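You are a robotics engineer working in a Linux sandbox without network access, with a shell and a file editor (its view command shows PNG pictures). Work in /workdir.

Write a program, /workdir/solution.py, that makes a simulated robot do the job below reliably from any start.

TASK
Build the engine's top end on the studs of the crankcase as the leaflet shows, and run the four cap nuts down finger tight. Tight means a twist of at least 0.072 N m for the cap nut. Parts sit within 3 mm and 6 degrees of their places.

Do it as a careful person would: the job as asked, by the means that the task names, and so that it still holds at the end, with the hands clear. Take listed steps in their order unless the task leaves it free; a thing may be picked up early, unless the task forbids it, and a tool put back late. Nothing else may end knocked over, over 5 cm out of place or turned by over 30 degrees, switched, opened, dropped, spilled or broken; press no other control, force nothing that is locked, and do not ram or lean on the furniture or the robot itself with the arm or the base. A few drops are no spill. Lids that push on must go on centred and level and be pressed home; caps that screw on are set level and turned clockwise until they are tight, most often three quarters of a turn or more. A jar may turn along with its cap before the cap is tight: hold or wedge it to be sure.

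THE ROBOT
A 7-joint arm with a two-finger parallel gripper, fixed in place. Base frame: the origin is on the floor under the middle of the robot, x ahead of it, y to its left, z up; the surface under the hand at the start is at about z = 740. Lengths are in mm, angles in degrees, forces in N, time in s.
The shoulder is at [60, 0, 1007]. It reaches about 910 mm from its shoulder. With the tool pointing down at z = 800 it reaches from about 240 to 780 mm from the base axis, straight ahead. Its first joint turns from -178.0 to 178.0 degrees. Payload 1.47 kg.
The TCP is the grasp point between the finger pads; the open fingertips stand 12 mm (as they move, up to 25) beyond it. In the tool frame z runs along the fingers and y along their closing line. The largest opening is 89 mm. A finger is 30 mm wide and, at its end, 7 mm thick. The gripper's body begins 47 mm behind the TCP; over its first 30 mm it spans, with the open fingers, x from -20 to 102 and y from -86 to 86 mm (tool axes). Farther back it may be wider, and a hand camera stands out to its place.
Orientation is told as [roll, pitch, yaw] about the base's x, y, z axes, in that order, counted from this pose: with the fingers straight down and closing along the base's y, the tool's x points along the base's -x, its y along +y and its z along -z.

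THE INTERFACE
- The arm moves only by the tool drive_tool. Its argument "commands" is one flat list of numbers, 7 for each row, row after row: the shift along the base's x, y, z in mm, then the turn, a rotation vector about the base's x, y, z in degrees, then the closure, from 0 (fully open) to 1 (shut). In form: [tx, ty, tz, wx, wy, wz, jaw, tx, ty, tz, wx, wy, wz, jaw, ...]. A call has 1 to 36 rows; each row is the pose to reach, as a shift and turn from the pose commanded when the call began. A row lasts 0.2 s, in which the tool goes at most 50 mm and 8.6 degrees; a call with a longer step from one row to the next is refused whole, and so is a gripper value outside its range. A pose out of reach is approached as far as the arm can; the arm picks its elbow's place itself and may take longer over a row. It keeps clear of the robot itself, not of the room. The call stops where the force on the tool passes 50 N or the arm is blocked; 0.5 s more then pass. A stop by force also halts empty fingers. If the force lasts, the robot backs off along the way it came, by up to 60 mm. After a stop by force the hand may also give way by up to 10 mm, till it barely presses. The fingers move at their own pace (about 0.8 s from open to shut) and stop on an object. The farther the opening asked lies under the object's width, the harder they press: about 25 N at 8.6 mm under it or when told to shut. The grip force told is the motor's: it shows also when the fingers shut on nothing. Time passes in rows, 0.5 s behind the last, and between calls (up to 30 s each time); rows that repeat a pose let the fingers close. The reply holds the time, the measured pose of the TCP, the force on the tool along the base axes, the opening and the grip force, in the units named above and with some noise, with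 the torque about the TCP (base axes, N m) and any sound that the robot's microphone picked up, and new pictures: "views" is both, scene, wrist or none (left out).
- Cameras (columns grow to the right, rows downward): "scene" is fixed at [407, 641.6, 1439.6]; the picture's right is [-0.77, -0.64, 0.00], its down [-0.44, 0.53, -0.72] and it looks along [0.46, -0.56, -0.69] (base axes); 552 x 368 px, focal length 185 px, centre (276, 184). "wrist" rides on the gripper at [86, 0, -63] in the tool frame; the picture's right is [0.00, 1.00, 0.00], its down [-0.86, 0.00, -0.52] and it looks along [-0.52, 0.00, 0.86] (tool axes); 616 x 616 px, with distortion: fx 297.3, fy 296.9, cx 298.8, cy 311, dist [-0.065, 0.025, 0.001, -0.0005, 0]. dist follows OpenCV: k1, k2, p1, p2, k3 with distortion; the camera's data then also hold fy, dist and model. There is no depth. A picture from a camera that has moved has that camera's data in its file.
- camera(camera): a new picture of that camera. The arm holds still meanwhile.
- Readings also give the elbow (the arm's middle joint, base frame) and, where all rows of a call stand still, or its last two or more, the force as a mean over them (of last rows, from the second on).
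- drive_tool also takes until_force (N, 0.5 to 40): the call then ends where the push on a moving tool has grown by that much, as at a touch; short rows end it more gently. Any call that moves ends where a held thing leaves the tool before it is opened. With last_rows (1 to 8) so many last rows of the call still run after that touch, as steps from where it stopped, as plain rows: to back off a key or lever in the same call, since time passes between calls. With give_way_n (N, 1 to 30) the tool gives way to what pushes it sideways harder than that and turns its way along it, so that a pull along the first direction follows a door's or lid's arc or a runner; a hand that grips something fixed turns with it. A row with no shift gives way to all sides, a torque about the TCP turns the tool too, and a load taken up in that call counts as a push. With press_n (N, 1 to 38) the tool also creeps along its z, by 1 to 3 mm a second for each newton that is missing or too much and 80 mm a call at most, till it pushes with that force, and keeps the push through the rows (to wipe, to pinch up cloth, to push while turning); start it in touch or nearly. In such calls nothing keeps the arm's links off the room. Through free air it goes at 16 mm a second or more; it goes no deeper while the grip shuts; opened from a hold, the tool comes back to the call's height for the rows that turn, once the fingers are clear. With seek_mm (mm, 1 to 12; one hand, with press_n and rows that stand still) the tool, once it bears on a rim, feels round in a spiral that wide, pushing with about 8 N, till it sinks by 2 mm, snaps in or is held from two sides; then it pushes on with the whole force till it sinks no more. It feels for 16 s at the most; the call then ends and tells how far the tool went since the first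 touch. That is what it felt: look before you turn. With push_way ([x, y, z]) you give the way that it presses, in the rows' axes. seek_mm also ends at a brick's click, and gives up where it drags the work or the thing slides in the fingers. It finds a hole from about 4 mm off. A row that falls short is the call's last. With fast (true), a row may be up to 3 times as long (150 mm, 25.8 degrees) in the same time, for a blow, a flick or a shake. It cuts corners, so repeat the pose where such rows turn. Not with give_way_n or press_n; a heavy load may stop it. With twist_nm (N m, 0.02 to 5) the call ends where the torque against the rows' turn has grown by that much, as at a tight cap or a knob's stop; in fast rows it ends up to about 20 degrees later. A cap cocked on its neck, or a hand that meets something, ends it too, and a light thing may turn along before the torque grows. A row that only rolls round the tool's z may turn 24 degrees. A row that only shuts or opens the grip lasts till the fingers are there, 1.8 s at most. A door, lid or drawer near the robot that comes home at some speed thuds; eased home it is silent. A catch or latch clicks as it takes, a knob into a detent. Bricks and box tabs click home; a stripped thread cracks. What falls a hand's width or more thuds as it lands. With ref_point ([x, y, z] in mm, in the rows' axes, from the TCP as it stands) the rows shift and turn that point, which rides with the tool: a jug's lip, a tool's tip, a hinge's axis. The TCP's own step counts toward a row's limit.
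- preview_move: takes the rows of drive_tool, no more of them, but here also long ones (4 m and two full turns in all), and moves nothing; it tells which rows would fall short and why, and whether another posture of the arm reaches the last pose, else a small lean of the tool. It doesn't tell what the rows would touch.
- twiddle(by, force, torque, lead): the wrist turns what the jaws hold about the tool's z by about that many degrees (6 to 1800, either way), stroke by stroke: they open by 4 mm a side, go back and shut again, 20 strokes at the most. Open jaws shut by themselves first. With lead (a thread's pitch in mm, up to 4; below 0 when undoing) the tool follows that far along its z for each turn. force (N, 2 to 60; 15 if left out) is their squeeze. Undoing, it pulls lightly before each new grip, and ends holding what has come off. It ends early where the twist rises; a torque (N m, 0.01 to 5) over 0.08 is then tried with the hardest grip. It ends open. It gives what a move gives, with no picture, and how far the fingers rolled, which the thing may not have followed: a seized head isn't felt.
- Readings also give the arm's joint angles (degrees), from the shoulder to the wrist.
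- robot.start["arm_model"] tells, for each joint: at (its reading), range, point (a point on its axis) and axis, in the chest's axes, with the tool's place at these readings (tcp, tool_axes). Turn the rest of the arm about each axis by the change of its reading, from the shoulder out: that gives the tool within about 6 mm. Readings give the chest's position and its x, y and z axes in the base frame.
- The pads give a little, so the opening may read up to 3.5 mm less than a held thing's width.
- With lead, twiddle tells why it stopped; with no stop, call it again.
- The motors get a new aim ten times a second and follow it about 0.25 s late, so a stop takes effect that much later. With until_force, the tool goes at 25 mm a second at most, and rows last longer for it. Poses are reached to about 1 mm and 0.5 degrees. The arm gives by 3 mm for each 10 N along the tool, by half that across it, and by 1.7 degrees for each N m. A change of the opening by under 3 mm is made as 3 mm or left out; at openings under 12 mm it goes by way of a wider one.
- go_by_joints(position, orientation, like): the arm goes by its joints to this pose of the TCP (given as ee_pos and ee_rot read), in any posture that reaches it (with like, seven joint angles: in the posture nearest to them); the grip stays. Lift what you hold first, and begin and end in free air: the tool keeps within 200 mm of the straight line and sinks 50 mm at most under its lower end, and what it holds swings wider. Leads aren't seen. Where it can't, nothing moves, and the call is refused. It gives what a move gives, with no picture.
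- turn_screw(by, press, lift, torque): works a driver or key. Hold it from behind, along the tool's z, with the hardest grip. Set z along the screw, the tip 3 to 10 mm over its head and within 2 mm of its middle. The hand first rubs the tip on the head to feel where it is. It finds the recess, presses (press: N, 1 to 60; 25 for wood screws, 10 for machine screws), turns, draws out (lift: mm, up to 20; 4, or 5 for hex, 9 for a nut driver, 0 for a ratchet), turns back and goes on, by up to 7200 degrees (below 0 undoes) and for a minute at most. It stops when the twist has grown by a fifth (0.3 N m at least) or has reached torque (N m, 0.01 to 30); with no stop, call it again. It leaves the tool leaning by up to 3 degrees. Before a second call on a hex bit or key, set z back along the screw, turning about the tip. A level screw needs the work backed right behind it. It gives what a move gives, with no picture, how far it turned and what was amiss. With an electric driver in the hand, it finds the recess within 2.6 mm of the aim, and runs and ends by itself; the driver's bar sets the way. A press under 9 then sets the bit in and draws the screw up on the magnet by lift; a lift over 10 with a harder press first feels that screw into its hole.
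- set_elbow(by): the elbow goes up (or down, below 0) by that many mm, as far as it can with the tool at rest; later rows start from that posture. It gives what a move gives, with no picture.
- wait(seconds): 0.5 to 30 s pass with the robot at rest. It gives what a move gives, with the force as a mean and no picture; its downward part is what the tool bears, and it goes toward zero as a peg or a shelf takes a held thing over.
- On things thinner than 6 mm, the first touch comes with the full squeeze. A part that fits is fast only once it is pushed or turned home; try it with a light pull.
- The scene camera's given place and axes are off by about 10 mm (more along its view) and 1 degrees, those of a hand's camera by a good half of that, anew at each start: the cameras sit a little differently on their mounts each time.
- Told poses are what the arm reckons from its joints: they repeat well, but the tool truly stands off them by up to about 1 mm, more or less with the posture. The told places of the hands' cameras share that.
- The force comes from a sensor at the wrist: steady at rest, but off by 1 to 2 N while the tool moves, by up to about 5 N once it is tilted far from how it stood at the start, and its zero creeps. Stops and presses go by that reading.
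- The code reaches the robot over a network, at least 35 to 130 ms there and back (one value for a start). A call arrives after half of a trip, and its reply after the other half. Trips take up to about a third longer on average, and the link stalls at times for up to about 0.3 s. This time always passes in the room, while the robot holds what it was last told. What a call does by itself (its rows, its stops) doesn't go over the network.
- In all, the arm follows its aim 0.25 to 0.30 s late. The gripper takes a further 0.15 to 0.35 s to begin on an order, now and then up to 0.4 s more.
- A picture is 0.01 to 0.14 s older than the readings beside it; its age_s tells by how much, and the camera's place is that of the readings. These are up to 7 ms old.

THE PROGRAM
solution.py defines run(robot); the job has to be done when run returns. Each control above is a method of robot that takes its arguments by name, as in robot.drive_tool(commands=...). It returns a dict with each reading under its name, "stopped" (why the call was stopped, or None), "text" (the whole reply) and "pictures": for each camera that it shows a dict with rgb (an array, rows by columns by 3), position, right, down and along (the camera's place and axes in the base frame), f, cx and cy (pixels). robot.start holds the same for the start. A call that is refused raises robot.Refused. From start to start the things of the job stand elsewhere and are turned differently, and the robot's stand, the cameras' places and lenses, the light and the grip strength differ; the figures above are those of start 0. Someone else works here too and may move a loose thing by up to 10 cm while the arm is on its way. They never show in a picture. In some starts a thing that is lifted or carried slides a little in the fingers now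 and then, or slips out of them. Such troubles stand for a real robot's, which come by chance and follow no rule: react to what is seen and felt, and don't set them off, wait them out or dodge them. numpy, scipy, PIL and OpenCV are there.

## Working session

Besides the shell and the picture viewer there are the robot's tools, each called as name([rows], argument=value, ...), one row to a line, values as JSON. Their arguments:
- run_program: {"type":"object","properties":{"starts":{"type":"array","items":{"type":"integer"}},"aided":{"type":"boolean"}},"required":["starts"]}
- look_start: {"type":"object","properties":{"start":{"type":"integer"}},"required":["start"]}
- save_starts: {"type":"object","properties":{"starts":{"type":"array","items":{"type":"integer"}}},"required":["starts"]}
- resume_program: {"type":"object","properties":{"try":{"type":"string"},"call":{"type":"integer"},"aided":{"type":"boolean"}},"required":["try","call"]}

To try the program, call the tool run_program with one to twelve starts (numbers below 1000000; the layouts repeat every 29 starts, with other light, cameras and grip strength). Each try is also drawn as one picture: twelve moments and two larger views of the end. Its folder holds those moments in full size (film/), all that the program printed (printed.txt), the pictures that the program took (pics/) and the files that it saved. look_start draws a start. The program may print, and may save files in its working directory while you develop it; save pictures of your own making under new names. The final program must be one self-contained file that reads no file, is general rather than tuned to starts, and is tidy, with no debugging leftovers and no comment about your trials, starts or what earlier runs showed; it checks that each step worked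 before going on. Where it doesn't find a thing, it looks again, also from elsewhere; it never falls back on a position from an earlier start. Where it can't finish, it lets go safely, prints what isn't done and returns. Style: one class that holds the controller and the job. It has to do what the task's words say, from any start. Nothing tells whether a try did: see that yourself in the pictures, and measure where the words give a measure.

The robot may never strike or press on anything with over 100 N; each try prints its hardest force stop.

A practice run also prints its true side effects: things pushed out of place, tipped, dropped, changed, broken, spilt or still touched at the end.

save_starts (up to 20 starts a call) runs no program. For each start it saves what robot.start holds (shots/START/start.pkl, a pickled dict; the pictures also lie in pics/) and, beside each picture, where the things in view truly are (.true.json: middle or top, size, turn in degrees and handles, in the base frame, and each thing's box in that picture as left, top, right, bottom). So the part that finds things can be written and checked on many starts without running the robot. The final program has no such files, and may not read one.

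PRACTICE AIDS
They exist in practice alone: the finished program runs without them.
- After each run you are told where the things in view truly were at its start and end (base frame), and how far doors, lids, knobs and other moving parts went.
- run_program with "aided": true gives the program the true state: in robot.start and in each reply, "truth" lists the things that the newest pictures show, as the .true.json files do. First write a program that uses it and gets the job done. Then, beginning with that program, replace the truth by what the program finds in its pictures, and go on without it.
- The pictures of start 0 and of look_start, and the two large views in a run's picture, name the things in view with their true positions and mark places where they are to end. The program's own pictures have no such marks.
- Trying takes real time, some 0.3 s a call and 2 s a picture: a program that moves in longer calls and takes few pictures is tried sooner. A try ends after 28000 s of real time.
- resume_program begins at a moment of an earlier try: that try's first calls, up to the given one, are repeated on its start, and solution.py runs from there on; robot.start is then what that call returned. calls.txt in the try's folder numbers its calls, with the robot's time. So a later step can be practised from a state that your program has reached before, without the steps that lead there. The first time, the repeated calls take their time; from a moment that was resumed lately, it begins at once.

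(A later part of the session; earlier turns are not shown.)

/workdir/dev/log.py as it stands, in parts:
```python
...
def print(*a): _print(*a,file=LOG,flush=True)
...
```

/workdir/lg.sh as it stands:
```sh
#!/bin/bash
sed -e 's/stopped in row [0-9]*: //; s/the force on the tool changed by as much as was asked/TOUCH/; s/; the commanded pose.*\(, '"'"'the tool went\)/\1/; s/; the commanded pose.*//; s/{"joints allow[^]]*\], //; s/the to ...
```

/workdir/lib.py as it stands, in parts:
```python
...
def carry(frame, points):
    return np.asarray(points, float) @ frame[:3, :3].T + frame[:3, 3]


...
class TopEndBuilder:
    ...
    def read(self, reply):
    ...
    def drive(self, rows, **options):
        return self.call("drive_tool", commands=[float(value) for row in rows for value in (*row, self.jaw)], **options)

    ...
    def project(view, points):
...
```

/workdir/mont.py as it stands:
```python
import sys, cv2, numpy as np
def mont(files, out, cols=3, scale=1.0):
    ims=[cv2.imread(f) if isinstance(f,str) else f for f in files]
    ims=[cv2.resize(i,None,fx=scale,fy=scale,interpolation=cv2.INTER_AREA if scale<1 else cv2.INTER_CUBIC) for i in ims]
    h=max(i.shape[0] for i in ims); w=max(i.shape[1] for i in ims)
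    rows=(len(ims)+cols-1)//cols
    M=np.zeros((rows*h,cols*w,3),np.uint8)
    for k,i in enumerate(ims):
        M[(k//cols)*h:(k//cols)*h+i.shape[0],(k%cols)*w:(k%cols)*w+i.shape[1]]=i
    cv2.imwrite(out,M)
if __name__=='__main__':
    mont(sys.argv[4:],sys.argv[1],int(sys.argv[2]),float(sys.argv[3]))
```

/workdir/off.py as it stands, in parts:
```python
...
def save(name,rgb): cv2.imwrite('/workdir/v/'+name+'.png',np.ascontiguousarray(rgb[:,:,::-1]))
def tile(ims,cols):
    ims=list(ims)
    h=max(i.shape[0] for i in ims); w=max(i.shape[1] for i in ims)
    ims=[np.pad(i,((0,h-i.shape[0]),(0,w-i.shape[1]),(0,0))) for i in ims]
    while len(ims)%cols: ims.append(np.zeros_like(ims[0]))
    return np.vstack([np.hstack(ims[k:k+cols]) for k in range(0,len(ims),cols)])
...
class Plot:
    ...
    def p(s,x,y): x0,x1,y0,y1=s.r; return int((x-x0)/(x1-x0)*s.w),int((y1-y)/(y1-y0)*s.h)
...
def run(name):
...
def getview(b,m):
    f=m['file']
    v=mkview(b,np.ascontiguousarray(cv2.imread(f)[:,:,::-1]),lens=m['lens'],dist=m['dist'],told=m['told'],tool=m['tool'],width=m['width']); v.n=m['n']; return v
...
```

```bash
cd /workdir && echo "### 59"; ./lg.sh runs/041_start59/log.txt | cut -c1-115 | grep -v "fitted\|inspect\|confirm\|held w\|stock" | awk '/== cap nut/{f=1} f' | head -60; echo "### 69";  ./lg.sh runs/041_start69/log.txt | cut -c1-115 | head -50; echo "### 77"; ./lg.sh runs/041_start77/log.txt | cut -c1-125 | awk '/== base gasket/{f=1} f' | head -50
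```

```text
### 59
1221 == cap nut #632 real 1539
1238   locate cap nut [121, 96, 0] r625 moved 0.6 e [-0.6  0.7 -0.8] tilt 0/0
1238   take cap nut lean -0 roll 0 open 26 cost 0.0 seat 
      #665 drive z1019.6 F[-1.9, 1.4, 0.5] w13.5 TOUCH
      #675 twidd z1013.7 F[-0.5, 0.8, -0.1] w21.6 the twist at the wrist rose to the torque asked for {'fingers rol
1442   tight at +0.8
1454   examined True e [0.1 0.1 0.2] tilt 0/0
1454 == cap nut #684 real 1875
1476   locate cap nut [-341, -137, 16] r382 moved 0.8 e [-1.1  0.2 -0.2] tilt 180/180
1476   take cap nut lean -0 roll 0 open 28 cost 16.2 PARK 
1526   parked cap nut [196, -129, 11] r484
1546   locate cap nut [192, -125, 8] r484 moved 6.5 e [-0.7 -0.3 -0.8] tilt 100/98
1546   take cap nut lean 15 roll 0 open 27 cost 17.6 PARK 
1596   parked cap nut [196, -121, 3] r489
1616   locate cap nut [200, -115, 0] r497 moved 7.9 e [-0.2 -0.1 -0.5] tilt 0/0
1616   take cap nut lean -0 roll 0 open 26 cost 0.0 seat 
the cap nut has been moved; trying again
1709   locate cap nut [271, -158, 0] r523 moved 0.6 e [-0.1  0.4 -0.5] tilt 0/0
1709   take cap nut lean -0 roll 0 open 26 cost 0.0 seat 
      #830 twidd z1012.7 F[-0.9, 0.5, -0.1] w21.6 the twist at the wrist rose to the torque asked for {'fingers rol
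1910   tight at -0.2
1921   examined True e [0.  0.2 0.2] tilt 0/0
1921 == cap nut #839 real 2422
1937   locate cap nut [-284, 77, 0] r562 moved 9.6 e [-0.4  0.7 -0.2] tilt 0/0
1937   take cap nut lean -0 roll 0 open 26 cost 10.4 PARK 
1985   parked cap nut [204, -44, 0] r552
2002   locate cap nut [204, -46, 0] r551 moved 1.6 e [-0.1  0.4 -0.8] tilt 0/0
2002   take cap nut lean -0 roll 0 open 26 cost 0.0 seat 
      #912 twidd z1011.3 F[-0.7, 0.4, 0.2] w19.5 the twist at the wrist rose to the torque asked for {'fingers roll
2197   tight at -1.6
2209   examined True e [0.  0.1 0.2] tilt 0/0
2209 == cap nut #921 real 2813
the cap nut is not where it was seen; trying again
the cap nut is not where it was seen; trying again
the cap nut is not where it was seen; trying again
the cap nut is not where it was seen; trying again
2580   examined None e [  0.  -53.8   0.2] tilt 0/0
no cap nut is in sight; trying again
2650   locate cap nut [65, -50, 8] r470 moved 0.0 e [ 0.1  0.6 -0.2] tilt 0/0
2650   take cap nut lean 16 roll 0 open 19 cost 26.2 PARK TUCKED
      #1127 drive z775.9 F[-1.0, 0.6, 0.4] w14.8 TOUCH
the cap nut does not come free; trying again
2758   examined None e [  0.  -53.8   0.2] tilt 0/0
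no cap nut is in sight; trying again
2838   locate cap nut [64, -50, 8] r469 moved 0.2 e [ 0.9  0.6 -0.2] tilt 0/0
2838   take cap nut lean 16 roll 0 open 19 cost 30.3 PARK TUCKED
      #1217 drive z776.6 F[-2.7, 1.6, 2.0] w14.8 TOUCH
the cap nut does not come free; trying again
the cap nut is not where it was seen; trying again
the cap nut is not where it was seen; trying again
the cap nut is not where it was seen; trying again
the cap nut is not where it was seen; trying again
the cap nut is not where it was seen; trying again
3373   locate cap nut [65, -49, 8] r470 moved 1.1 e [ 0.1  0.1 -0.2] tilt 0/0
3373   take cap nut lean 16 roll 0 open 19 cost 34.3 PARK TUCKED
      #1452 drive z776.4 F[0.6, 0.5, -0.1] w14.8 TOUCH
the cap nut does not come free; trying again
real 3965 cpu 338 MB 343
### 69
  96 cal 4251
  96 stock bk0.99 rk0.76 bl1.00 hd0.99 cr0.94 bt0.90 ft0.87 ct0.93 ct0.61 ct0.88 ct0.84 ct0.80 ct0.69 dl0.73 dl0.70
  96 engine [ 339.1 -339.5  840. ] -134.99
  96 == dowel #44 real 279
 136   fitted 0.22 [0. 0. 6.] tilt 0.0
 145   fitted 0.03 [0. 0. 7.] tilt 0.0
 149   swing refused
 150   fitted -0.12 [0. 0. 8.] tilt 0.0
 155   fitted -0.06 [0. 0. 8.] tilt 0.0
 155   examined None e [ 19.1 103.4 -92. ] tilt 0/0
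 170   locate dowel [51, 123, 0] r574 moved 0.6 e [-0.   0.5  0.1] tilt 0/1
 170   take dowel lean 12 roll 0 open 23 cost 6.6 seat 
 187   confirm 0.82 [-0.  -0.2 -0.2] e [-0.   0.5  0.1] tilt 0/1
 196   held w10.1
 202   inspect [0. 0. 0.] [0. 0. 0.] e [-0.5 -0.2  0.5] tilt 2/0
 212   lowered to -0.3 [ 0.   0.4 -0.1]
 227   fitted 1.36 [0. 0. 0.] tilt 0.0
 227   examined True e [-0.7  0.1  0. ] tilt 2/0
 227 == dowel #103 real 429
 241   fitted 0.55 [0. 0. 6.] tilt 0.0
 241   examined False e [55.3 54.1  0. ] tilt 2/0
 241   take dowel lean -60 roll 0 open 23 cost 9.8 seat 
the fingers did not get the dowel; trying again
 335 stock bk0.94 rk0.80 bl0.85 hd0.98 cr0.95 bt0.91 ft0.88 ct0.93 ct0.62 ct0.79 ct0.78 ct0.72 ct0.71 dl0.71 dl0.69
 335   take dowel lean -60 roll 0 open 23 cost 13.8 seat 
the fingers did not get the dowel; trying again
 400   swing refused
 433 stock bk0.98 rk0.70 bl1.00 hd0.97 cr0.92 bt0.90 ft0.91 ct0.93 ct0.61 ct0.83 ct0.77 ct0.68 ct0.67 dl0.66 dl0.60
 433   take dowel lean -60 roll 0 open 23 cost 17.8 seat 
the fingers did not get the dowel; trying again
 547 stock bk0.96 rk0.74 bl0.98 hd0.99 cr0.94 bt0.91 ft0.88 ct0.91 ct0.65 ct0.83 ct0.81 ct0.79 ct0.71 dl0.71 dl0.69
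 547   take dowel lean -60 roll 0 open 23 cost 21.8 seat 
the fingers did not get the dowel; trying again
 655 stock bk0.99 rk0.74 bl0.98 hd0.99 cr0.91 bt0.90 ft0.87 ct0.94 ct0.62 ct0.84 ct0.82 ct0.80 ct0.68 dl0.68 dl0.62
 655   take dowel lean -60 roll 0 open 23 cost 25.8 seat 
the fingers did not get the dowel; trying again
 745   swing refused
 772 stock bk0.99 rk0.72 bl1.00 hd0.95 cr0.95 bt0.81 ft0.88 ct0.92 ct0.67 ct0.83 ct0.77 ct0.76 ct0.71 dl0.69 dl0.67
 772   take dowel lean -60 roll 0 open 23 cost 29.8 seat 
the fingers did not get the dowel; trying again
 884 stock bk0.92 rk0.78 bl0.99 hd0.97 cr0.94 bt0.91 ft0.89 ct0.94 ct0.57 ct0.88 ct0.81 ct0.79 ct0.68 dl0.71 dl0.63
 884   take dowel lean -60 roll 0 open 23 cost 33.8 seat 
the fingers did not get the dowel; trying again
 974   swing refused
 996 stock bk0.98 rk0.76 bl1.00 hd0.98 cr0.92 bt0.91 ft0.90 ct0.93 ct0.65 ct0.82 ct0.82 ct0.81 ct0.66 dl0.63 dl0.58
 996   take dowel lean -60 roll 0 open 23 cost 37.8 seat 
the fingers did not get the dowel; trying again
1109 stock bk0.94 rk0.80 bl0.99 hd0.99 cr0.95 bt0.92 ft0.90 ct0.93 ct0.60 ct0.80 ct0.78 ct0.75 ct0.67 dl0.70 dl0.68
1109   take dowel lean -60 roll 0 open 23 cost 41.8 seat 
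the fingers did not get the dowel; trying again
### 77
 384 == base gasket #171 real 653
 396   locate base gasket [-248, -154, 13] r633 moved 0.1 e [-0.7 -0.7  0.3] tilt 0/0 yaw -0.2
 396   take base gasket lean -45 roll 0 open 84 cost 4.1 seat 
 414   confirm 0.90 [ 0.  -0.5  0.7] e [-0.7 -0.7  0.3] tilt 0/0 yaw -0.2
 423   held w74.0
 432   inspect [0. 0. 0.] [0. 0. 0.] e [-0.8 -0.4  1.1] tilt 2/0 yaw 0.4
 446   lowered to -0.6 [ 0.  -0.2  0.1]
 464   fitted 0.58 [-0.2 -0.1  0.7] tilt 0.2
 464   examined True e [-0.5 -1.   0.5] tilt 0/0 yaw 0.1
 464 == barrel #218 real 740
 473   locate barrel [273, -121, 77] r406 moved 0.8 e [-0.1 -0.6 -1.1] tilt 0/1 yaw -0.2
 473   take barrel lean 0 roll 1 open 37 cost 3.7 seat 
 482   confirm 0.70 [-0.4 -0.4  0. ] e [-0.1 -0.6 -1.1] tilt 0/1 yaw -0.2
 491   held w25.9
 498   inspect [-0.3  0.5  0.4] [ 0.2  0.3 -1.2] e [ 0.3  0.3 -1.1] tilt 1/0 yaw 0.0
 514   lowered to -0.1 [-0.6 -0.1 -7. ]
 528   fitted 0.79 [-0.8 -0.8 11.8] tilt 2.4
 528   examined False e [-0.1 -0.2 11. ] tilt 1/0 yaw 0.1
the barrel has stuck over its seat; trying again
the barrel can't be got at; trying again
 589 stock bl0.59 bk0.92 rk0.81 hd0.86 cr0.80 ft0.86 ct0.87 ct0.64 ct0.89 ct0.83 ct0.77 ct0.75 dl0.41
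the barrel can't be got at; trying again
 657 stock bl0.59 bk0.95 rk0.73 hd0.83 cr0.84 ft0.83 ct0.84 ct0.56 ct0.85 ct0.83 ct0.84 ct0.80 dl0.63 dl0.55
the barrel can't be got at; trying again
 678   swing refused
 733 stock bl0.59 bk0.91 rk0.72 hd0.79 cr0.87 ft0.81 ct0.83 ct0.61 ct0.88 ct0.87 ct0.84 ct0.82 dl0.47 dl0.37
the barrel can't be got at; trying again
 821 stock bl0.59 bk0.92 rk0.74 hd0.78 cr0.86 ft0.84 ct0.81 ct0.63 ct0.83 ct0.84 ct0.73 ct0.60 dl0.52 dl0.42
the barrel can't be got at; trying again
 894 stock bl0.59 bk0.92 rk0.82 hd0.86 cr0.88 ft0.85 ct0.78 ct0.55 ct0.89 ct0.87 ct0.84 ct0.80 dl0.58 dl0.58
the barrel can't be got at; trying again
 971 stock bl0.59 bk0.88 rk0.75 hd0.86 cr0.88 ft0.84 ct0.81 ct0.62 ct0.90 ct0.86 ct0.84 ct0.81 dl0.52 dl0.44
the barrel can't be got at; trying again
1046 stock bl0.59 bk0.95 rk0.77 hd0.82 cr0.86 ft0.85 ct0.84 ct0.55 ct0.88 ct0.85 ct0.84 ct0.82 dl0.59 dl0.37
the barrel can't be got at; trying again
1120 stock bl0.59 bk0.91 rk0.76 hd0.85 cr0.78 ft0.84 ct0.88 ct0.54 ct0.87 ct0.85 ct0.82 ct0.79 dl0.51 dl0.51
the barrel can't be got at; trying again
1203 stock bl0.59 bk0.92 rk0.84 hd0.84 cr0.77 ft0.84 ct0.81 ct0.62 ct0.89 ct0.85 ct0.85 ct0.81 dl0.62 dl0.58
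the barrel can't be got at; trying again
1274 stock bl0.59 bk0.96 rk0.70 hd0.80 cr0.84 ft0.83 ct0.86 ct0.57 ct0.86 ct0.83 ct0.81 ct0.76 dl0.66 dl0.50
the barrel can't be got at; trying again
1354 stock bl0.59 bk0.93 rk0.81 hd0.82 cr0.85 ft0.83 ct0.87 ct0.56 ct0.89 ct0.85 ct0.83 ct0.82 dl0.41 dl0.41
the barrel can't be got at; trying again
1433 stock bl0.59 bk0.94 rk0.76 hd0.81 cr0.87 ft0.86 ct0.80 ct0.59 ct0.85 ct0.89 ct0.81 ct0.82 dl0.45 dl0.36
the barrel can't be got at; trying again
Stopped: the barrel can't be got at. Not fitted: barrel, dowel, dowel, fire ring gasket, head, camshaft, cover gasket, cover,
real 1826 cpu 376 MB 330
```

```bash
cd /workdir && for a in "76 276 285" "73 299 310" "59 1119 1130"; do set -- $a; echo "## $1"; awk -v a=$2 -v b=$3 '$1+0>=a && $1+0<=b && ($2=="drive_tool"||$2=="camera")' runs/041_start$1/moves.txt | sed 's/ q \[.*//; s/drive_tool/d/' | cut -c1-170; done; cat off.py | head -40
```

```text
## 76
276 d 1 {} t 529.4 [634.8, 197.6, 782.5] [15.1, -12.0, -94.0] F [-0.9, 7.0, 4.2] w 19.1 0.2
277 d 1 {} t 530.2 [634.6, 197.4, 782.5] [15.2, -11.8, -93.8] F [-0.2, 8.7, 3.8] w 19.1 0.1
278 d 1 {} t 531.5 [633.7, 195.3, 784.2] [14.7, -11.8, -94.4] F [-1.66, 7.51, 6.63] w 0.0 21.2
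279 d 2 {} t 532.5 [633.7, 195.2, 784.2] [14.7, -11.8, -94.4] F [-4.7, 6.25, 9.27] w 0.0 20.8
280 d 1 {} t 534.5 [632.0, 196.1, 783.3] [14.5, -11.8, -94.3] F [-1.74, 1.48, 0.81] w 17.9 0.0
281 d 2 {} t 535.5 [632.1, 196.0, 783.3] [14.5, -11.8, -94.3] F [-2.09, 1.79, 0.11] w 17.9 0.1
282 d 4 {} t 536.9 [630.6, 195.8, 798.5] [14.4, -12.1, -93.9] F [-1.3, 8.1, -7.4] w 17.9 0.0
283 d 9 {} t 537.9 [629.8, 197.4, 806.2] [14.3, -12.0, -93.7] F [0.2, 0.6, 1.5] w 17.9 0.2
284 d 4 {} t 539.3 [629.5, 197.4, 831.6] [14.1, -12.1, -93.7] F [-0.3, 0.9, 0.1] w 17.9 0.1
285 d 5 {} t 541.0 [629.9, 196.8, 956.3] [14.1, -12.2, -93.7] F [-0.2, 0.2, 0.6] w 17.9 0.1
## 73
299 d 1 {} t 559.4 [382.1, 443.4, 780.4] [14.9, -15.9, -85.8] F [0.03, 2.36, 0.98] w 18.7 0.2
300 d 1 {} t 560.3 [382.3, 443.3, 780.1] [15.0, -15.7, -85.7] F [-0.9, 4.0, 2.0] w 18.7 0.0
301 d 1 {} t 561.2 [382.0, 443.4, 779.5] [15.4, -16.0, -86.0] F [-0.1, 6.8, 0.5] w 19.2 0.4
302 d 1 {} t 562.1 [382.2, 443.3, 779.8] [14.9, -15.8, -85.8] F [-1.0, 7.2, 1.0] w 18.7 0.2
303 d 1 {} t 563.6 [383.5, 442.7, 784.3] [15.1, -16.0, -86.2] F [-1.38, 4.96, 5.64] w 0.0 21.9
304 d 2 {} t 564.6 [383.5, 442.6, 784.3] [15.1, -16.0, -86.2] F [-2.04, 3.0, 9.6] w 0.0 21.7
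305 d 1 {} t 566.7 [381.7, 443.4, 784.6] [14.9, -16.0, -86.1] F [-0.88, 0.82, -0.19] w 17.7 0.1
306 d 2 {} t 567.8 [381.8, 443.4, 784.6] [14.9, -16.0, -86.1] F [-1.36, 1.39, -0.53] w 17.7 0.0
307 d 4 {} t 569.6 [380.6, 443.1, 788.4] [14.8, -15.1, -86.0] F [1.1, 2.4, -0.3] w 17.9 0.5
308 d 10 {} t 570.8 [375.8, 444.7, 794.0] [14.2, -15.7, -85.6] F [-0.2, 2.4, -1.6] w 17.9 0.5
309 d 4 {} t 572.2 [373.9, 445.7, 798.2] [14.1, -15.6, -85.3] F [1.5, 2.6, -0.7] w 17.7 0.0
310 d 10 {} t 574.9 [373.6, 444.7, 1048.1] [13.9, -15.7, -85.3] F [0.4, -0.6, -0.6] w 17.9 0.0
## 59
1119 d 4 {'until_force': 7} t 2663.5 [462.5, -238.0, 809.8] [0.1, -16.0, 57.1] F [-1.1, 0.5, 0.2] w 19.5 0.0
1120 d 1 {} t 2664.3 [462.5, -238.0, 809.8] [0.1, -15.9, 57.1] F [-1.16, 0.52, 0.25] w 19.5 0.0
1121 d 1 {'views': 'wrist'} t 2665.1 [462.5, -238.1, 809.8] [0.1, -15.9, 57.1] F [-1.18, 0.52, 0.24] w 19.5 0.1
1122 d 8 {'until_force': 15} t 2667.4 [468.5, -230.2, 775.6] [0.1, -16.0, 57.1] F [-1.3, 0.4, 0.3] w 19.5 0.1
1123 d 1 {} t 2668.2 [468.5, -230.2, 776.0] [0.1, -15.9, 57.1] F [-1.25, 0.45, 0.32] w 19.5 0.0
1124 d 1 {} t 2669.0 [468.1, -229.3, 775.9] [0.0, -15.9, 57.1] F [-1.1, 0.3, 0.3] w 19.5 0.1
1125 d 1 {} t 2670.2 [468.1, -229.3, 775.9] [0.1, -16.0, 57.1] F [-1.3, 0.53, 0.47] w 14.8 20.9
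1126 d 2 {} t 2671.2 [468.1, -229.3, 775.9] [0.0, -15.9, 57.1] F [-1.27, 0.57, 0.89] w 14.8 20.7
1127 d 8 {'until_force': 20} t 2672.5 [468.1, -229.3, 775.9] [0.1, -16.0, 57.2] F [-1.0, 0.6, 0.4] w 14.8 19.8
1128 d 1 {} t 2674.0 [468.1, -229.3, 775.9] [0.1, -15.9, 57.2] F [-1.28, 0.52, 0.21] w 21.6 0.2
1129 d 2 {} t 2675.0 [468.1, -229.3, 775.9] [0.1, -15.9, 57.2] F [-1.34, 0.52, 0.23] w 21.6 0.1
1130 d 4 {} t 2676.5 [467.0, -229.7, 801.6] [0.0, -15.9, 57.1] F [-1.2, 0.7, 0.0] w 21.6 0.1
import pickle,glob,sys,time,importlib
from lib import *
import lib
def _setarea(s,k,v):
    object.__setattr__(s,k,v)
    if k=='area' and v is not None: object.__setattr__(s,'to_cells',shifted(inverse(v),(*AREA,740.)))
TopEndBuilder.__setattr__=_setarea
def mkview(b,rgb,**k):
    v=b.develop(b.expose(rgb,**k)); v.rgb=rgb; return v
np.set_printoptions(precision=2,suppress=True,linewidth=200)
from mont import mont
def load(n):
    f=sorted(glob.glob('/workdir/runs/*_start%d/survey.pk'%n))[-1]
    D=pickle.load(open(f,'rb'))
    class R: start=D['start']; Refused=RuntimeError
    b=TopEndBuilder(R); b.mount=D['mount']; b.told_axes=D['told_axes']; b.V=D['V']; b.TR=D['TR']; b.E=D['E']; b.m0=D['m0']
    b.V=[mkview(b,v.rgb,lens=v.lens,dist=v.dist,told=v.told,tool=v.tool,width=v.width) for v in b.V]
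    b.balance_colours(b.V[4:])
    return b
def have(): return sorted({int(f.split('start')[1].split('/')[0]) for f in glob.glob('/workdir/runs/*/survey.pk')})
def save(name,rgb): cv2.imwrite('/workdir/v/'+name+'.png',np.ascontiguousarray(rgb[:,:,::-1]))
def tile(ims,cols):
    ims=list(ims)
    h=max(i.shape[0] for i in ims); w=max(i.shape[1] for i in ims)
    ims=[np.pad(i,((0,h-i.shape[0]),(0,w-i.shape[1]),(0,0))) for i in ims]
    while len(ims)%cols: ims.append(np.zeros_like(ims[0]))
    return np.vstack([np.hstack(ims[k:k+cols]) for k in range(0,len(ims),cols)])
def oldview(b,f):
    D=pickle.load(open(f,'rb')); p=D['pic']
    told=Rotation.from_matrix(np.array([p['right'],p['down'],p['along']]).T).as_matrix()
    tool=pose(D['ee_pos'],Rotation.from_euler('xyz',D['ee_rot'],degrees=True).as_matrix()@TOOL_DOWN)
    lens=np.array([[p['f'],0,p['cx']],[0,p['fy'],p['cy']],[0,0,1]])
    return b.develop(Record(rgb=np.ascontiguousarray(p['rgb']),lens=lens,dist=np.array(p['dist'],float),told=pose(tool[:3,3],told),tool=tool,width=D['width']))
def rect(b,v,F,hx,hy,step=.2,grid=10):
    P=b.lattice(F,hx,hy,step); im=b.sample(v.rgb,b.project(v,P),cv2.INTER_CUBIC).copy()
    if grid:
        for x in np.arange(-(hx//grid)*grid,hx,grid):
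            for y in np.arange(-(hy//grid)*grid,hy,grid): cv2.circle(im,(int(round((x+hx)/step)),int(round((y+hy)/step))),2 if x or y else 4,(0,255,255),-1)
    return im[::-1]
def draw(b,v,P,im=None,col=(255,0,255),sc=1):
```

```bash
cd /workdir && cat src/45_relief.py && sed -n 1,270p src/50_finding.py
```

```text
    # ------------------------------------------------------------------ the relief of the bench

    def cells(self, points):
        """Column and row in the relief, which has a cell for each square millimetre."""
        return carry(self.to_cells, points)[..., :2]

    def lookup(self, relief, points):
        cells = np.clip(np.round(self.cells(points)).astype(int), 0, 2 * AREA)
        return relief[cells[..., 1], cells[..., 0]]

    def headroom(self, relief, frame, points):
        """The least height over the relief of points that are given in a frame."""
        frame = np.float32(self.to_cells @ frame)
        column, row, z = frame[:3, :3] @ points.T + frame[:3, 3:]
        cells = cv2.remap(relief, column[None], row[None], cv2.INTER_NEAREST, borderMode=cv2.BORDER_REPLICATE)
        return float((z - cells[0]).min())

    def relief(self, without=()):
        """The height of whatever stands at each place."""
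        heights = self.ground.copy()
        for thing in self.things:
            if thing in without:
                continue
            for solid in thing.part.solids:
                clouds = [carry(thing.pose, cloud) for cloud in solid]
                outlines = [cv2.convexHull(np.round(16 * self.cells(cloud)).astype(np.int32)) for cloud in clouds]
                left, low, width, height = np.array(cv2.boundingRect(outlines[0])) // 16 + (0, 0, 2, 2)
                patch = heights[max(low, 0):max(low + height, 0), max(left, 0):max(left + width, 0)]
                if patch.size:
                    outlines = [outline - 16 * np.int32([max(left, 0), max(low, 0)]) for outline in outlines]
                    top = cv2.fillPoly(np.zeros_like(patch), outlines, clouds[0][:, 2].max(), shift=4)
                    np.maximum(patch, top, out=patch)
        return heights

    def in_sight(self, relief, eye, points):
        """Whether nothing in the relief stands between the eye and each point."""
        rays = points[..., None, :] + np.arange(12, 200, 8.0)[:, None] * unit(eye - points)[..., None, :]
        return np.all(self.lookup(relief, rays) < rays[..., 2], -1)

    def chart_clutter(self, views):
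        """Enters all that is neither bare bench nor a known thing: the leaflets, far off, and low clutter."""
        grid = self.lattice(self.area, *AREA, 4)
        bare = np.zeros(grid.shape[:2], np.uint8)
        for view in views:
            shades, seen = self.rectify(view, grid)
            tint = tint_of(shades)
            bare += seen & (tint[..., 0] < 0.5 * tint[..., 1] - 0.13)
        bare = cv2.morphologyEx((bare > 1).astype(np.uint8), cv2.MORPH_OPEN, disc(1))
        wide = cv2.morphologyEx(bare, cv2.MORPH_OPEN, disc(3))
        top = cv2.fillConvexPoly(np.zeros_like(bare), cv2.convexHull(cv2.findNonZero(wide)), 1)
        self.ground[:] = self.bench
        known = cv2.dilate((self.lookup(self.relief(), grid) > self.bench).astype(np.uint8), disc(3))
        clutter = cv2.morphologyEx(top * (1 - bare) * (1 - known), cv2.MORPH_OPEN, disc(2))
        far = cv2.morphologyEx((1 - bare) * (1 - known), cv2.MORPH_OPEN, disc(8))
        far[:(AREA[1] + 150) // 4] = 0
        slope = np.cumsum(np.maximum.accumulate(far, 0), 0) * 4 / np.tan(np.radians(LEAFLET_LEAN))
        heights = np.maximum(22.0 * clutter, np.minimum(slope, LEAFLET_HEIGHT))
        self.ground[:] = self.bench + cv2.resize(heights, self.ground.shape[::-1], interpolation=cv2.INTER_NEAREST)
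        self.bench_top = cv2.resize(top, self.ground.shape[::-1], interpolation=cv2.INTER_NEAREST)

    def chart(self, without=()):
        """The relief, widened by each of the margins."""
        layers = [self.relief(without)]
        for growth in np.diff(MARGINS, prepend=0):
            layers.append(cv2.dilate(layers[-1], disc(growth)))
        return layers[1:]

    def close_chart(self, without):
        """A chart for going in by feel: its first layer lets the fingers brush what they pass."""
        relief = self.relief(without)
        return [cv2.erode(relief, disc(2)), relief] + self.chart(without)

    def leeway(self, chart, tool, width, level, joints=None, load=None):
        """How far the hand could sink before it comes too near to anything; wider margins at a higher level."""
        fingers, body = hand_points(round(width))
        groups = [(tool, fingers, level, 0.5), (tool, body, level + 1, MARGINS[level + 1])]
        if load is not None:
            groups.append((tool, np.float32(load), level + 1, 0.0))
        if joints is not None:
            _, points, axes = self.forward(joints)
            hub = carry(tool, [(0, 0, z) for z in (-175, -210, -245, -280)])
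            balls = np.vstack([hub, (hub[1] + points[5]) / 2, points[5] - FOREARM @ axes[4:6]])
            groups.append((pose(), np.float32(balls[:, None] + 42 * BOWL).reshape(-1, 3), max(level + 1, 2), 6.0))
        return min(self.headroom(chart[layer], frame, points) - under for frame, points, layer, under in groups)

    def drum_gap(self, points):
        """How near points come to the crankcase's round ends, which overhang its plate."""
        x, y, z = carry(inverse(self.engine), points).T
        return min(np.maximum(np.hypot(y, z - DRUM_AXIS) - radius, np.maximum(left - x, x - right)).min()
                   for left, right, radius in DRUM_SIZES)

    def case_gap(self, points):
        """How near points come to any part of the crankcase; below zero, how deep they are in it."""
        x, y, z = (carry(inverse(self.engine), points) + DECK * UP).T
        gaps = [np.max([left - x, x - right, np.abs(y) - half, z - top], 0) for left, right, half, top in CASE_BLOCKS]
        gaps += [np.maximum(np.hypot(x - a, y - b) - radius, z - top) for a, b, radius, top in CASE_POSTS]
        return min(np.min(gaps), self.drum_gap(points))

    # ------------------------------------------------------------------ finding things

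    def showing(self, views, point, relief, most=4):
        """The views that show a point best."""
        over = np.r_[point[:2], max(point[2] + 8, self.lookup(relief, point))]
        good = [view for view in views if self.rectify(view, point[None])[1][0]
                and self.in_sight(relief, view.eye[:3, 3], over)]
        return sorted(good, key=lambda view: np.linalg.norm(view.eye[:3, 3] - point))[:most]

    def zone_grid(self, zone, level, step):
        return self.lattice(shifted(zone.frame, level * UP), *zone.half, step)

    def blend_views(self, views, grid, relief, measure):
        """The mean of a measure of the views' shades over a grid; the steeper a view, the more it counts."""
        total, count, coarse = 0, 1e-3, grid[::4, ::4]
        for view in views:
            shades, seen = self.rectify(view, grid)
            eye = view.eye[:3, 3]
            weight = unit(eye - coarse)[..., 2] ** 6 * (0.02 + self.in_sight(relief, eye, coarse))
            weight = cv2.resize(weight, seen.shape[::-1]) * cv2.erode(seen.astype(np.uint8), disc(3))
            total, count = total + weight * measure(shades), count + weight
        return total / count

    def spot_flat(self, views, zone, relief, part):
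        """Looks for the lines of a part's top face among the edges seen at that height."""
        def directions(image):
            doubled = np.sum((cv2.Sobel(image, -1, 1, 0) + 1j * cv2.Sobel(image, -1, 0, 1)) ** 2, -1)
            return doubled / (np.abs(doubled) + 8)

        grid = self.zone_grid(zone, part.height + (RACK.height if part.tint else 0), 2)
        field = self.blend_views(views, grid, relief, directions)
        field = cv2.GaussianBlur(field.real, (0, 0), 0.7) + 1j * cv2.GaussianBlur(field.imag, (0, 0), 0.7)
        size = [fft.next_fast_len(length + 80) for length in field.shape]
        spectrum = fft.fft2(field.astype(np.complex64), size)
        points, tangents = part.lines[:, 0] + 1j * part.lines[:, 1], part.lines[:, 3] + 1j * part.lines[:, 4]
        best, yaws = np.zeros(field.shape), np.zeros(field.shape)
        for yaw in np.arange(0, 360, 240 / np.abs(points).max()):
            turn = np.exp(1j * np.radians(yaw))
            pattern, cells = np.zeros(size, np.complex64), np.round(points * turn / 2)
            np.add.at(pattern, (cells.imag.astype(int), cells.real.astype(int)), -(tangents * turn) ** 2 / len(points))
            score = fft.ifft2(spectrum * fft.fft2(pattern).conj()).real[:len(field), :field.shape[1]]
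            yaws[score > best] = yaw
            best = np.maximum(best, score)
        return [(best[top], pose(grid[top], zone.frame[:3, :3]) @ flat(0, 0, 0, yaws[top]))
                for top in peaks(best, 8, 0.08)[:5]]

    def spot_patches(self, views, zone, relief, part):
        """Looks for small patches of a part's metal; the guesses have it on its side."""
        guesses = []
        for level in (7, 19) if part is NUT else (5, 15):
            grid = self.zone_grid(zone, level, 2)
            metal = self.blend_views(views, grid, relief, METALS[part]) * self.open_to(part, relief, grid)
            score = cv2.GaussianBlur(metal, (0, 0), 1.5) - 2 * cv2.GaussianBlur(metal, (0, 0), 7)
            guesses += [(score[top], pose(grid[top], ON_ITS_SIDE) @ pose(-part.height / 2 * UP))
                        for top in peaks(score, 5, 0.1)]
        return guesses

    def open_to(self, part, relief, points):
        """Where metal that is seen may be the part's: many of the known things are as grey as a dowel."""
        return (part is NUT) | (self.lookup(relief, points) < points[..., 2] - 1.3)

    def spot_bores(self, views, zone, relief, part):
        """Looks for a bright rim round a dark bore, a dowel's height over whatever can bear it."""
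        def rims(shades):
            light = light_of(shades)
            around = np.sort([np.roll(light, step, (0, 1)) for step in np.int32(ring(0, 0, 4.2)[::2, :2].round())], 0)
            return np.clip(around[1] - cv2.blur(light, (3, 3)), 0, 0.6)

        guesses = []
        for level in (0, 8, 12.5):
            grid = self.zone_grid(zone, level + part.height, 1)
            bears = np.abs(self.lookup(relief, grid) - self.bench - level) < 3
            score = self.blend_views(views, grid, relief, rims) * cv2.dilate(bears.astype(np.uint8), disc(2))
            guesses += [(score[top], pose(grid[top] - part.height * UP)) for top in peaks(score, 6, 0.06)]
        return guesses

    def spot_bands(self, views, zone, relief, part):
        """Looks for the camshaft's four bright bands and its black sprocket."""
        spots = [[(x, y, 0) for x in part.profile[:, 0].reshape(-1, 2).mean(1)] for y in (-5, 0, 5)]
        guesses = []
        for level in (23, 33):
            grid = self.zone_grid(zone, level, 1.5)
            light = cv2.blur(self.blend_views(views, grid, relief, light_of), (2, 2))
            best, yaws = np.zeros(light.shape), np.zeros(light.shape)
            for yaw in range(0, 360, 6):
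                steps = np.int32(np.round(carry(flat(0, 0, 0, yaw), spots) / 1.5))
                score = self.banding(np.mean([[np.roll(light, -step[1::-1], (0, 1)) for step in row]
                                              for row in steps], 0))
                yaws[score > best] = yaw
                best = np.maximum(best, score)
            best *= self.lookup(relief, grid) < self.bench + 20
            guesses += [(best[top], pose(grid[top] - 8 * UP, zone.frame[:3, :3] @ spin((0, 0, yaws[top])) @ ON_ITS_SIDE))
                        for top in peaks(best, 8, 0.05)]
        return guesses

    @staticmethod
    def banding(levels):
        """How much the camshaft's bands stand out, from the light on each of its nine sections."""
        bands, gaps = levels[2::2], levels[1::2]
        steps = np.minimum(bands - gaps, np.concatenate([bands[:-1] - gaps[1:], bands[-1:] - gaps[-1:]]))
        return np.minimum(0.5 * (bands.min(0) - levels[0]), steps.min(0) + steps.mean(0))

    def light(self, view, points):
        return light_of(self.rectify(view, points)[0])

    def contrast(self, views, part, frame):
        """How clearly a dowel's bore or the camshaft's bands show."""
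        def light(view, points):
            return self.light(view, carry(frame, points))

        results = []
        for view in views:
            eye = carry(inverse(frame), view.eye[:3, 3])
            if part is DOWEL:
                rim, bore = (light(view, ring(0, 0, radius, DOWEL.height * (eye[2] > 0))[:, :3]) for radius in (4.2, 1))
                results.append(0.5 * (np.percentile(rim, 25) - bore.mean()))
            else:
                z, radius = part.profile.reshape(-1, 2, 2).mean(1).T
                levels = np.array([light(view, np.c_[np.outer(radius, bearing(heading(eye) + turn)[:2]), z])
                                   for turn in range(-50, 51, 20)])
                results.append(self.banding(np.r_[np.sort(levels[:, 0])[1], levels[:, 1:].mean(0)]))
        return np.percentile(results, 70)

    def sheen(self, views, frame):
        """How much a bright streak along a dowel stands out from both its flanks."""
        streaks = []
        for view in views:
            side = heading(carry(inverse(frame), view.eye[:3, 3]))
            skin = [[5 * bearing(side + turn) + z * UP for z in range(4, 13, 2)] for turn in range(-75, 76, 15)]
            light = np.median(self.light(view, carry(frame, skin)), 1)
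            streaks.append(np.max(light - np.maximum(np.minimum.accumulate(light), np.minimum.accumulate(light[::-1])[::-1])))
        return np.mean(streaks)

    def gasket_tint(self, views, frame):
        """The colour of a gasket's two long sides."""
        spots = carry(frame, [(x, y, 0) for x in range(-14, 15, 4) for y in (-33, 33)])
        samples = [tint_of(shades)[seen] for shades, seen in (self.rectify(view, spots) for view in views)]
        return np.median(np.vstack(samples + [np.zeros((1, 2))]), 0)

    def weigh(self, views, part, guess, relief):
        """A thing fitted near a guess; its score tells how well the pictures bear it out."""
        if part is NUT:
            return self.weigh_patch(views, part, guess, relief)
        if part is DOWEL and lying(guess):
            thing = self.weigh_patch(views, part, guess, relief)
            thing.pose = self.fit_part(views, part, thing.pose, (1.5, 1.5, 1, 3, 3, 8), (3, 2, 2))[0]
            thing.score *= min(self.sheen(views, thing.pose) / 0.42, 1)
            return thing
        if part is DOWEL:
            frame, score = self.fit_part(views, part, guess, (2, 2, 0.7, 2, 2, 2), (3, 2, 2))
        else:
            slack = (3, 3, 4, 8, 8, 4) if part is CAMSHAFT else (3, 3, 1.5, 1, 1, 4)
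            frame, score = self.fit_part(views, part, guess, slack)
        if part.tint and np.linalg.norm(self.gasket_tint(views, frame) - part.tint) > 0.25:
            score = 0.0
        if part.profile is not None:
            score *= np.clip(self.contrast(views, part, frame) / 0.25, 0, 1)
        return Record(part=part, pose=frame, score=score, relaid=0)

    def weigh_patch(self, views, part, guess, relief):
        """Tries the ways a small part can rest round the guess's middle against its metal in the pictures."""
        middle = self.middle(part, guess)
        overlap = self.metal_overlap(views, part, middle, relief)
        supports = self.lookup(relief, middle + ring(0, 0, 4)[:, :3])

        def placed(tilt, values):
            return pose(middle + values[:3], spin((0, 0, 8 * values[3])) @ spin((0, tilt, 0))) @ pose(-part.height / 2 * UP)

        def tried(tilt, values, steps):
            def rate(trial):
                frame = placed(tilt, trial)
                return overlap(frame) - 0.012 * np.abs(carry(frame, bulk(part))[:, 2].min() - supports).min()

            return *climb(rate, values, np.eye(4)[:4 if tilt % 180 else 3], steps), tilt

        on_side, *standing = (NUT_LYING, 0, 180) if part is NUT else (90,)
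        centred = tried(0, np.zeros(4), (3, 1.5))[1]
        turned = max((tried(on_side, centred + (0, 0, 0, yaw / 8), (1,)) for yaw in range(0, 360, 45)), key=first)[1]
        starts = [(on_side, turned)] + [(tilt, centred) for tilt in standing]
        score, values, tilt = max((tried(*start, (1, 0.5, 0.5, 0.25)) for start in starts), key=first)
        return Record(part=part, pose=placed(tilt, values), score=score, relaid=0)

    def metal_overlap(self, views, part, middle, relief):
        """A function that tells how well a part at a pose covers the metal that is seen at it and close round it."""
        cloud = bulk(part)
        pieces = [cloud[cloud[:, 2] < 2], cloud[np.hypot(cloud[:, 0], cloud[:, 1]) < 7]]
        patches = []
        for view in views:
            centre = self.project(view, middle)
            step = view.lens[0, 0] / carry(inverse(view.eye), middle)[2] / 2
            pixels = centre + step * np.moveaxis(np.mgrid[-36:37, -36:37][::-1], 0, -1)
            rays = self.sight_lines(view, pixels).reshape(*pixels.shape[:2], 3) @ view.eye[:3, :3].T
            points = view.eye[:3, 3] + rays * (middle[2] - view.eye[2, 3]) / rays[..., 2:]
            metal = METALS[part](self.shades(view, pixels)) * self.open_to(part, relief, points)
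            seen = self.unhidden(view, pixels) & (part is NUT or self.in_sight(relief, view.eye[:3, 3], points))
            patches.append((view, centre, step, metal, seen))

        def overlap(frame):
            shared, either = 0, 1e-6
            for view, centre, step, metal, seen in patches:
                shape = np.zeros(metal.shape, np.uint8)
                for piece in pieces:
                    pixels = (self.project(view, carry(frame, piece)) - centre) / step + 36
                    cv2.fillConvexPoly(shape, cv2.convexHull(np.int32(16 * pixels + 0.5)), 255, cv2.LINE_AA, 4)
                near = seen * np.minimum(cv2.blur(shape, (29, 29)) / 40, 1)
                shared += np.sum(near * np.minimum(shape / 255, metal))
                either += np.sum(near * np.maximum(shape / 255, metal))
            return shared / either

        return overlap

    def find_fitted(self, views, part, seat):
        """The score and pose of a part that is on its seat or has stuck over it."""
        entry = self.entry_height(part, seat)
        if part is NUT:
            nut = self.weigh_patch(views, part, seat, np.full_like(self.ground, seat[2, 3]))
            return nut.score, nut.pose
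        if part is DOWEL:
            frames = [shifted(seat, lift * UP) for lift in range(-2, 12)]
            return max(((self.rim_glint(views, frame), frame) for frame in frames), key=first)
        lifts = (0, 6, 12) if part is CAMSHAFT else np.arange(0, entry, 7)
        fits = [self.fit_part(views, part, shifted(seat, lift * UP), (2, 2, 4, 5, 5, 3)) for lift in lifts]
        return max(((share, frame) for frame, share in fits), key=first)

    def rim_glint(self, views, frame):
        """How clearly the bright rim of a dowel shows round a stud."""
        results = []
        for view in views:
            side = heading(carry(inverse(frame), view.eye[:3, 3]))
            arc = np.array([bearing(side + turn) for turn in range(-100, 101, 20)])
            rim, wall, stud = (self.light(view, carry(frame, radius * arc + (DOWEL.height + z) * UP))
                               for radius, z in ((4.3, -1), (5, -4.5), (3, 2.5)))
            results.append(10 * np.clip(rim - np.maximum(wall, stud), -0.1, 0.3).mean())
        return np.mean(results)

    def detect(self, views, part, zone, count=1, anew=None):
        """Up to `count` things of a kind in a zone, besides the known ones; one of those may be sought anew."""
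        relief, found = self.relief([anew]), []
        spotters = {NUT: [self.spot_patches], DOWEL: [self.spot_bores, self.spot_patches], CAMSHAFT: [self.spot_bands]}
        guesses = [sorted(spot(views, zone, relief, part), key=first, reverse=True)[:14]
                   for spot in spotters.get(part, [self.spot_flat])]
        for promise, guess in itertools.chain(*guesses):
            near = self.showing(views, self.middle(part, guess), relief)
            if len(near) > (part.profile is not None):
                thing = self.weigh(near, part, guess, relief)
                thing.score -= 0.15 * (len(near) == 1)
                doubts = sum(np.linalg.norm(place - self.middle(part, thing.pose)) < 10 for place in self.vacant)
                doubts += 0.7 * (part is DOWEL and lying(guess))
                found.append((thing.score + promise / 2 - 0.3 * doubts, thing))
        chosen = []
        for _, thing in sorted(found, key=first, reverse=True):
            others = [self.middle(part, other.pose) for other in chosen + self.things
                      if other.part is part and other is not anew]
            apart = all(np.linalg.norm((self.middle(part, thing.pose) - other)[:2]) > 11 for other in others)
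            if apart and thing.score > part.least:
                chosen.append(thing)
        return chosen[:count]

    @staticmethod
    def middle(part, frame):
        return carry(frame, (0, 0, 0 if part.profile is None else part.profile[[0, -1], 0].mean()))
```

```bash
cd /workdir && grep -A14 "^1127 drive" runs/041_start59/moves.txt | cut -c1-330 | head -14; sed -n 40,80p off.py; ls runs/041_start59/pics | wc -l; grep -n "TUCKED" -A8 runs/034_start1/log.txt runs/035_start1/log.txt | cut -c1-170 | head -30
```

```text
1127 drive_tool 8 {'until_force': 20} t 2672.5 [468.1, -229.3, 775.9] [0.1, -16.0, 57.2] F [-1.0, 0.6, 0.4] w 14.8 19.8 q [-29.0, 19.4, -5.3, 127.5, 29.9, 37.5, 64.2]
t: 2672.5
ee_pos: [468.1, -229.3, 775.9]
ee_rot: [0.1, -16.0, 57.2]
wrist_force: [-1.0, 0.6, 0.4]
ft_torque: [0.08, -0.04, 0.07]
gripper_width: 14.8
gripper_force: 19.8
joint angles: [-29.0, 19.4, -5.3, 127.5, 29.9, 37.5, 64.2]
elbow: [186.0, -75.0, 1265.9]
joints allow a turn about the tool's z of: [120.0, -300.0]
chest position: [0.1, 0.1, 1006.7]
chest axes: [[1.0, 0.0, 0.0], [0.0, 1.0, 0.0], [0.0, 0.0, 1.0]]
stopped in row 4: the force on the tool changed by as much as was asked; the commanded pose now lies on the row's line, as far along as the tool got
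def draw(b,v,P,im=None,col=(255,0,255),sc=1):
    im=cv2.resize(v.rgb,None,fx=sc,fy=sc,interpolation=cv2.INTER_CUBIC) if im is None else im
    for p in b.project(v,P):
        cv2.circle(im,tuple(np.round(((p+.5)*sc-.5)*16).astype(int).tolist()),12,col,-1,cv2.LINE_AA,4)
    return im
NAMES={'base gasket':(BASE_GASKET,12.4),'fire ring gasket':(FIRE_GASKET,12.4),'cover gasket':(COVER_GASKET,12.4),'new cylinder barrel':(BARREL,7.9),'new cylinder head':(HEAD,7.9),'finned cam cover':(COVER,12.4)}
def truepose(t):
    return flat(*t['centre'][:2],t['foot_top_z'][1],t['yaw'])@pose((NAMES[t['name']][1],0,0))
class Plot:
    def __init__(s,x0,x1,y0,y1,w=500,h=400,g=.2):
        s.r=(x0,x1,y0,y1); s.im=np.full((h,w,3),255,np.uint8); s.w,s.h=w,h
        for x in np.arange(np.ceil(x0/g)*g,x1,g): a=s.p(x,y0); cv2.line(s.im,(a[0],0),(a[0],h),(220,)*3); cv2.putText(s.im,'%.1f'%x,(a[0],h-3),0,.35,(0,0,0))
        for y in np.arange(np.ceil(y0/g)*g,y1,g): a=s.p(x0,y); cv2.line(s.im,(0,a[1]),(w,a[1]),(220,)*3); cv2.putText(s.im,'%.1f'%y,(0,a[1]),0,.35,(0,0,0))
    def p(s,x,y): x0,x1,y0,y1=s.r; return int((x-x0)/(x1-x0)*s.w),int((y1-y)/(y1-y0)*s.h)
    def dots(s,X,Y,c):
        for x,y in zip(X,Y): cv2.circle(s.im,s.p(x,y),1,c,-1)
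PARTS={'base gasket':BASE_GASKET,'fire ring gasket':FIRE_GASKET,'cover gasket':COVER_GASKET,'new cylinder barrel':BARREL,'new cylinder head':HEAD,'finned cam cover':COVER,'hollow dowel':DOWEL,'cap nut':NUT,'new camshaft':CAMSHAFT,'dowel block':BLOCK,'gasket rest':RACK}
def truecentre(b,t):
    if t.part.profile is not None: return b.middle(t.part,t.pose)
    off={BARREL.name:7.9,HEAD.name:7.9,BLOCK.name:0,RACK.name:0}.get(t.part.name,12.4)
    return carry(t.pose,(-off,0,-t.part.height/2))
def compare(b,t,TR):
    c=truecentre(b,t); T=[q for q in TR if PARTS.get(q['name']) is t.part]
    if not T: return None,None
    q=min(T,key=lambda q:np.linalg.norm(q['centre']-c)); return c-q['centre'],q
BY={p.name:p for p in list(PARTS.values())+[CRANKCASE,DRUMS]}
def run(name):
    d=sorted(glob.glob('/workdir/runs/%s'%name))[-1]
    D=pickle.load(open(d+'/meta.pk','rb'))
    class R: start=D['start']; Refused=RuntimeError
    b=TopEndBuilder(R); b.mount,b.told_axes,b.area,b.engine=D['mount'],D['told_axes'],D['area'],D['engine']; b.M=D['meta']; b.dir=d
    for m,f in zip(b.M,sorted(glob.glob(d+'/pics/*_wrist.png'),key=lambda f:int(f.split('/')[-1].split('_')[0]))[1:]): m['file']=f
    b.ground,b.bench_top=pickle.load(open(d+'/ground.pk','rb'))
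    b.balance_colours([getview(b,m) for m in b.M[:12]])
    return b
def getview(b,m):
    f=m['file']
    v=mkview(b,np.ascontiguousarray(cv2.imread(f)[:,:,::-1]),lens=m['lens'],dist=m['dist'],told=m['told'],tool=m['tool'],width=m['width']); v.n=m['n']; return v
def state(b,m):
    b.things=[Record(part=BY[k],pose=p,relaid=0) for k,p,_ in m['things']]; b.built=[t for t,(_,_,x) in zip(b.things,m['things']) if x]
    b.built=[t for t in b.built if t.part is not CRANKCASE]
594
runs/035_start1/log.txt:4:  19   take cap nut lean 6 roll 0 open 20 cost 14.9 PARK TUCKED
runs/035_start1/log.txt-5-  34   confirm 0.73 [0.5 0.5 0. ] true-est [ 0.5  0.7 -0.5] tilt 0/0
runs/035_start1/log.txt-6-  45   held w11.6
runs/035_start1/log.txt-7-  63   parked cap nut [172, -28, 0] r547
runs/035_start1/log.txt-8-  63 shut in dowel [-49, -78, 0] r404
runs/035_start1/log.txt-9-  87   locate dowel [-49, -78, 0] r404 moved 0.5 true-est [-0.3  1.1  0. ] tilt 0/0
runs/035_start1/log.txt-10-  87   take dowel lean 12 roll 0 open 23 cost 13.1 PARK 
runs/035_start1/log.txt-11- 110   confirm 0.77 [0.2 0.1 0.1] true-est [-0.3  1.1  0. ] tilt 0/0
runs/035_start1/log.txt-12- 122   held w10.0
```

```bash
cd /workdir && cat > /tmp/a1.py <<'E'
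from off import *
b=run('041_start77'); ms=[m for m in b.M if m['tag']=='sits' and m['info'][0] in('barrel','base gasket')]
ims=[]
for m in ms[:4]:
    v=getview(b,m); p=b.project(v,carry(b.engine,(0,0,15))).astype(int); r=120 if m['info'][0]=='barrel' else 90
    ims.append(cv2.resize(v.rgb[max(p[1]-r,0):p[1]+r,max(p[0]-r,0):p[0]+r],(480,480),interpolation=cv2.INTER_CUBIC))
    print([(t['name'],t['centre'],t.get('tilt')) for t in m['truth'] if t['centre'][2]>800])
save('a',tile(ims,4))
E
python3 - <<'E'
import sys; sys.path.insert(0,'/workdir'); exec(open('/tmp/a1.py').read())
E
for f in runs/0[34]*/log.txt; do awk '/== /{p=$3} /fitted/&&p=="dowel"{printf "%s@%s ", $3, $(NF-2)}' $f; done; echo; grep -h "stock" runs/041_start69/log.txt | head -2; sed -n 80,120p off.py
```

```text
[('base gasket', [259.0, 560.0, 841.0], 0), ('hollow dowel', [230.0, 552.0, 840.0], 2), ('hollow dowel', [307.0, 551.0, 840.0], 3)]
[('base gasket', [259.0, 560.0, 841.0], 0), ('hollow dowel', [230.0, 552.0, 840.0], 2), ('hollow dowel', [307.0, 551.0, 840.0], 3)]
[('new cylinder barrel', [263.0, 557.0, 878.0], 1), ('base gasket', [259.0, 561.0, 841.0], 0)]
[('new cylinder barrel', [263.0, 557.0, 878.0], 1), ('base gasket', [259.0, 561.0, 841.0], 0)]
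0.57@0.] 0.56@0.] 0.96@-1.] 0.87@0.] 0.33@161.] 0.80@-1.] 0.50@0.] 0.50@0.] 0.67@0.] 0.86@1.] 0.46@-1.] 0.51@145.] dowel@nut, 0.28@61.] 0.34@0.] 0.23@149.] 0.24@156.] 0.63@15.] dowel@nut, 0.84@0.] 0.95@-1.] 1.01@0.] dowel@nut, 0.81@0.] 0.51@1.] 0.82@1.] 0.93@1.] 0.38@-1.] 0.47@-1.] 0.93@-1.] 0.52@0.] 0.50@2.] 0.63@1.] 0.65@1.] 0.83@1.] 1.64@0.] 1.59@-1.] 1.31@1.] 1.64@0.] 1.58@-1.] 1.06@0.] 1.96@1.] 1.61@1.] 1.36@-1.] 1.59@-1.] 1.76@1.] 1.45@0.] 0.21@5.] -0.29@6.] -0.19@10.] 0.17@6.] 1.38@-1.] 1.51@-2.] 1.92@0.] 1.82@0.] 0.22@6.] 0.03@7.] -0.12@8.] -0.06@8.] 1.36@0.] 0.55@6.] fingers@nut, 1.28@1.] 0.50@0.] 1.60@1.] 1.70@0.] 1.64@0.] 1.91@0.] 0.88@8.] 1.43@0.] 1.03@1.] 1.36@0.] 1.43@0.] 1.40@1.] 0.61@5.] fingers@nut, 1.30@-1.] 1.43@-1.] 1.45@1.] 1.13@0.] 1.10@1.] 1.15@-1.] 1.46@0.] is@nut, 1.10@0.] 0.91@-1.] 
  96 stock bk0.99 rk0.76 bl1.00 hd0.99 cr0.94 bt0.90 ft0.87 ct0.93 ct0.61 ct0.88 ct0.84 ct0.80 ct0.69 dl0.73 dl0.70
 335 stock bk0.94 rk0.80 bl0.85 hd0.98 cr0.95 bt0.91 ft0.88 ct0.93 ct0.62 ct0.79 ct0.78 ct0.72 ct0.71 dl0.71 dl0.69
    b.built=[t for t in b.built if t.part is not CRANKCASE]
    if not any(t.part is DRUMS for t in b.things): b.things.append(Record(part=DRUMS,pose=b.engine))
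    b.drums=[t for t in b.things if t.part is DRUMS][0]
    b.tool=b.aim=m['tool']; b.joints=m['joints']; b.width=m['width']
def crop(b,v,P,half=40,size=300):
    c=b.project(v,np.asarray(P,float)); st=v.lens[0,0]/carry(inverse(v.eye),P)[2]*2*half/size
    px=c+st*(np.moveaxis(np.mgrid[:size,:size][::-1],0,-1)-size/2)
    im=b.sample(v.rgb,px,cv2.INTER_CUBIC).copy()
    def dots(Q,col=(255,0,255)):
        for p in (b.project(v,Q)-c)/st+size/2: cv2.circle(im,tuple(np.round(p*16).astype(int).tolist()),10,col,-1,cv2.LINE_AA,4)
    return im,dots
```

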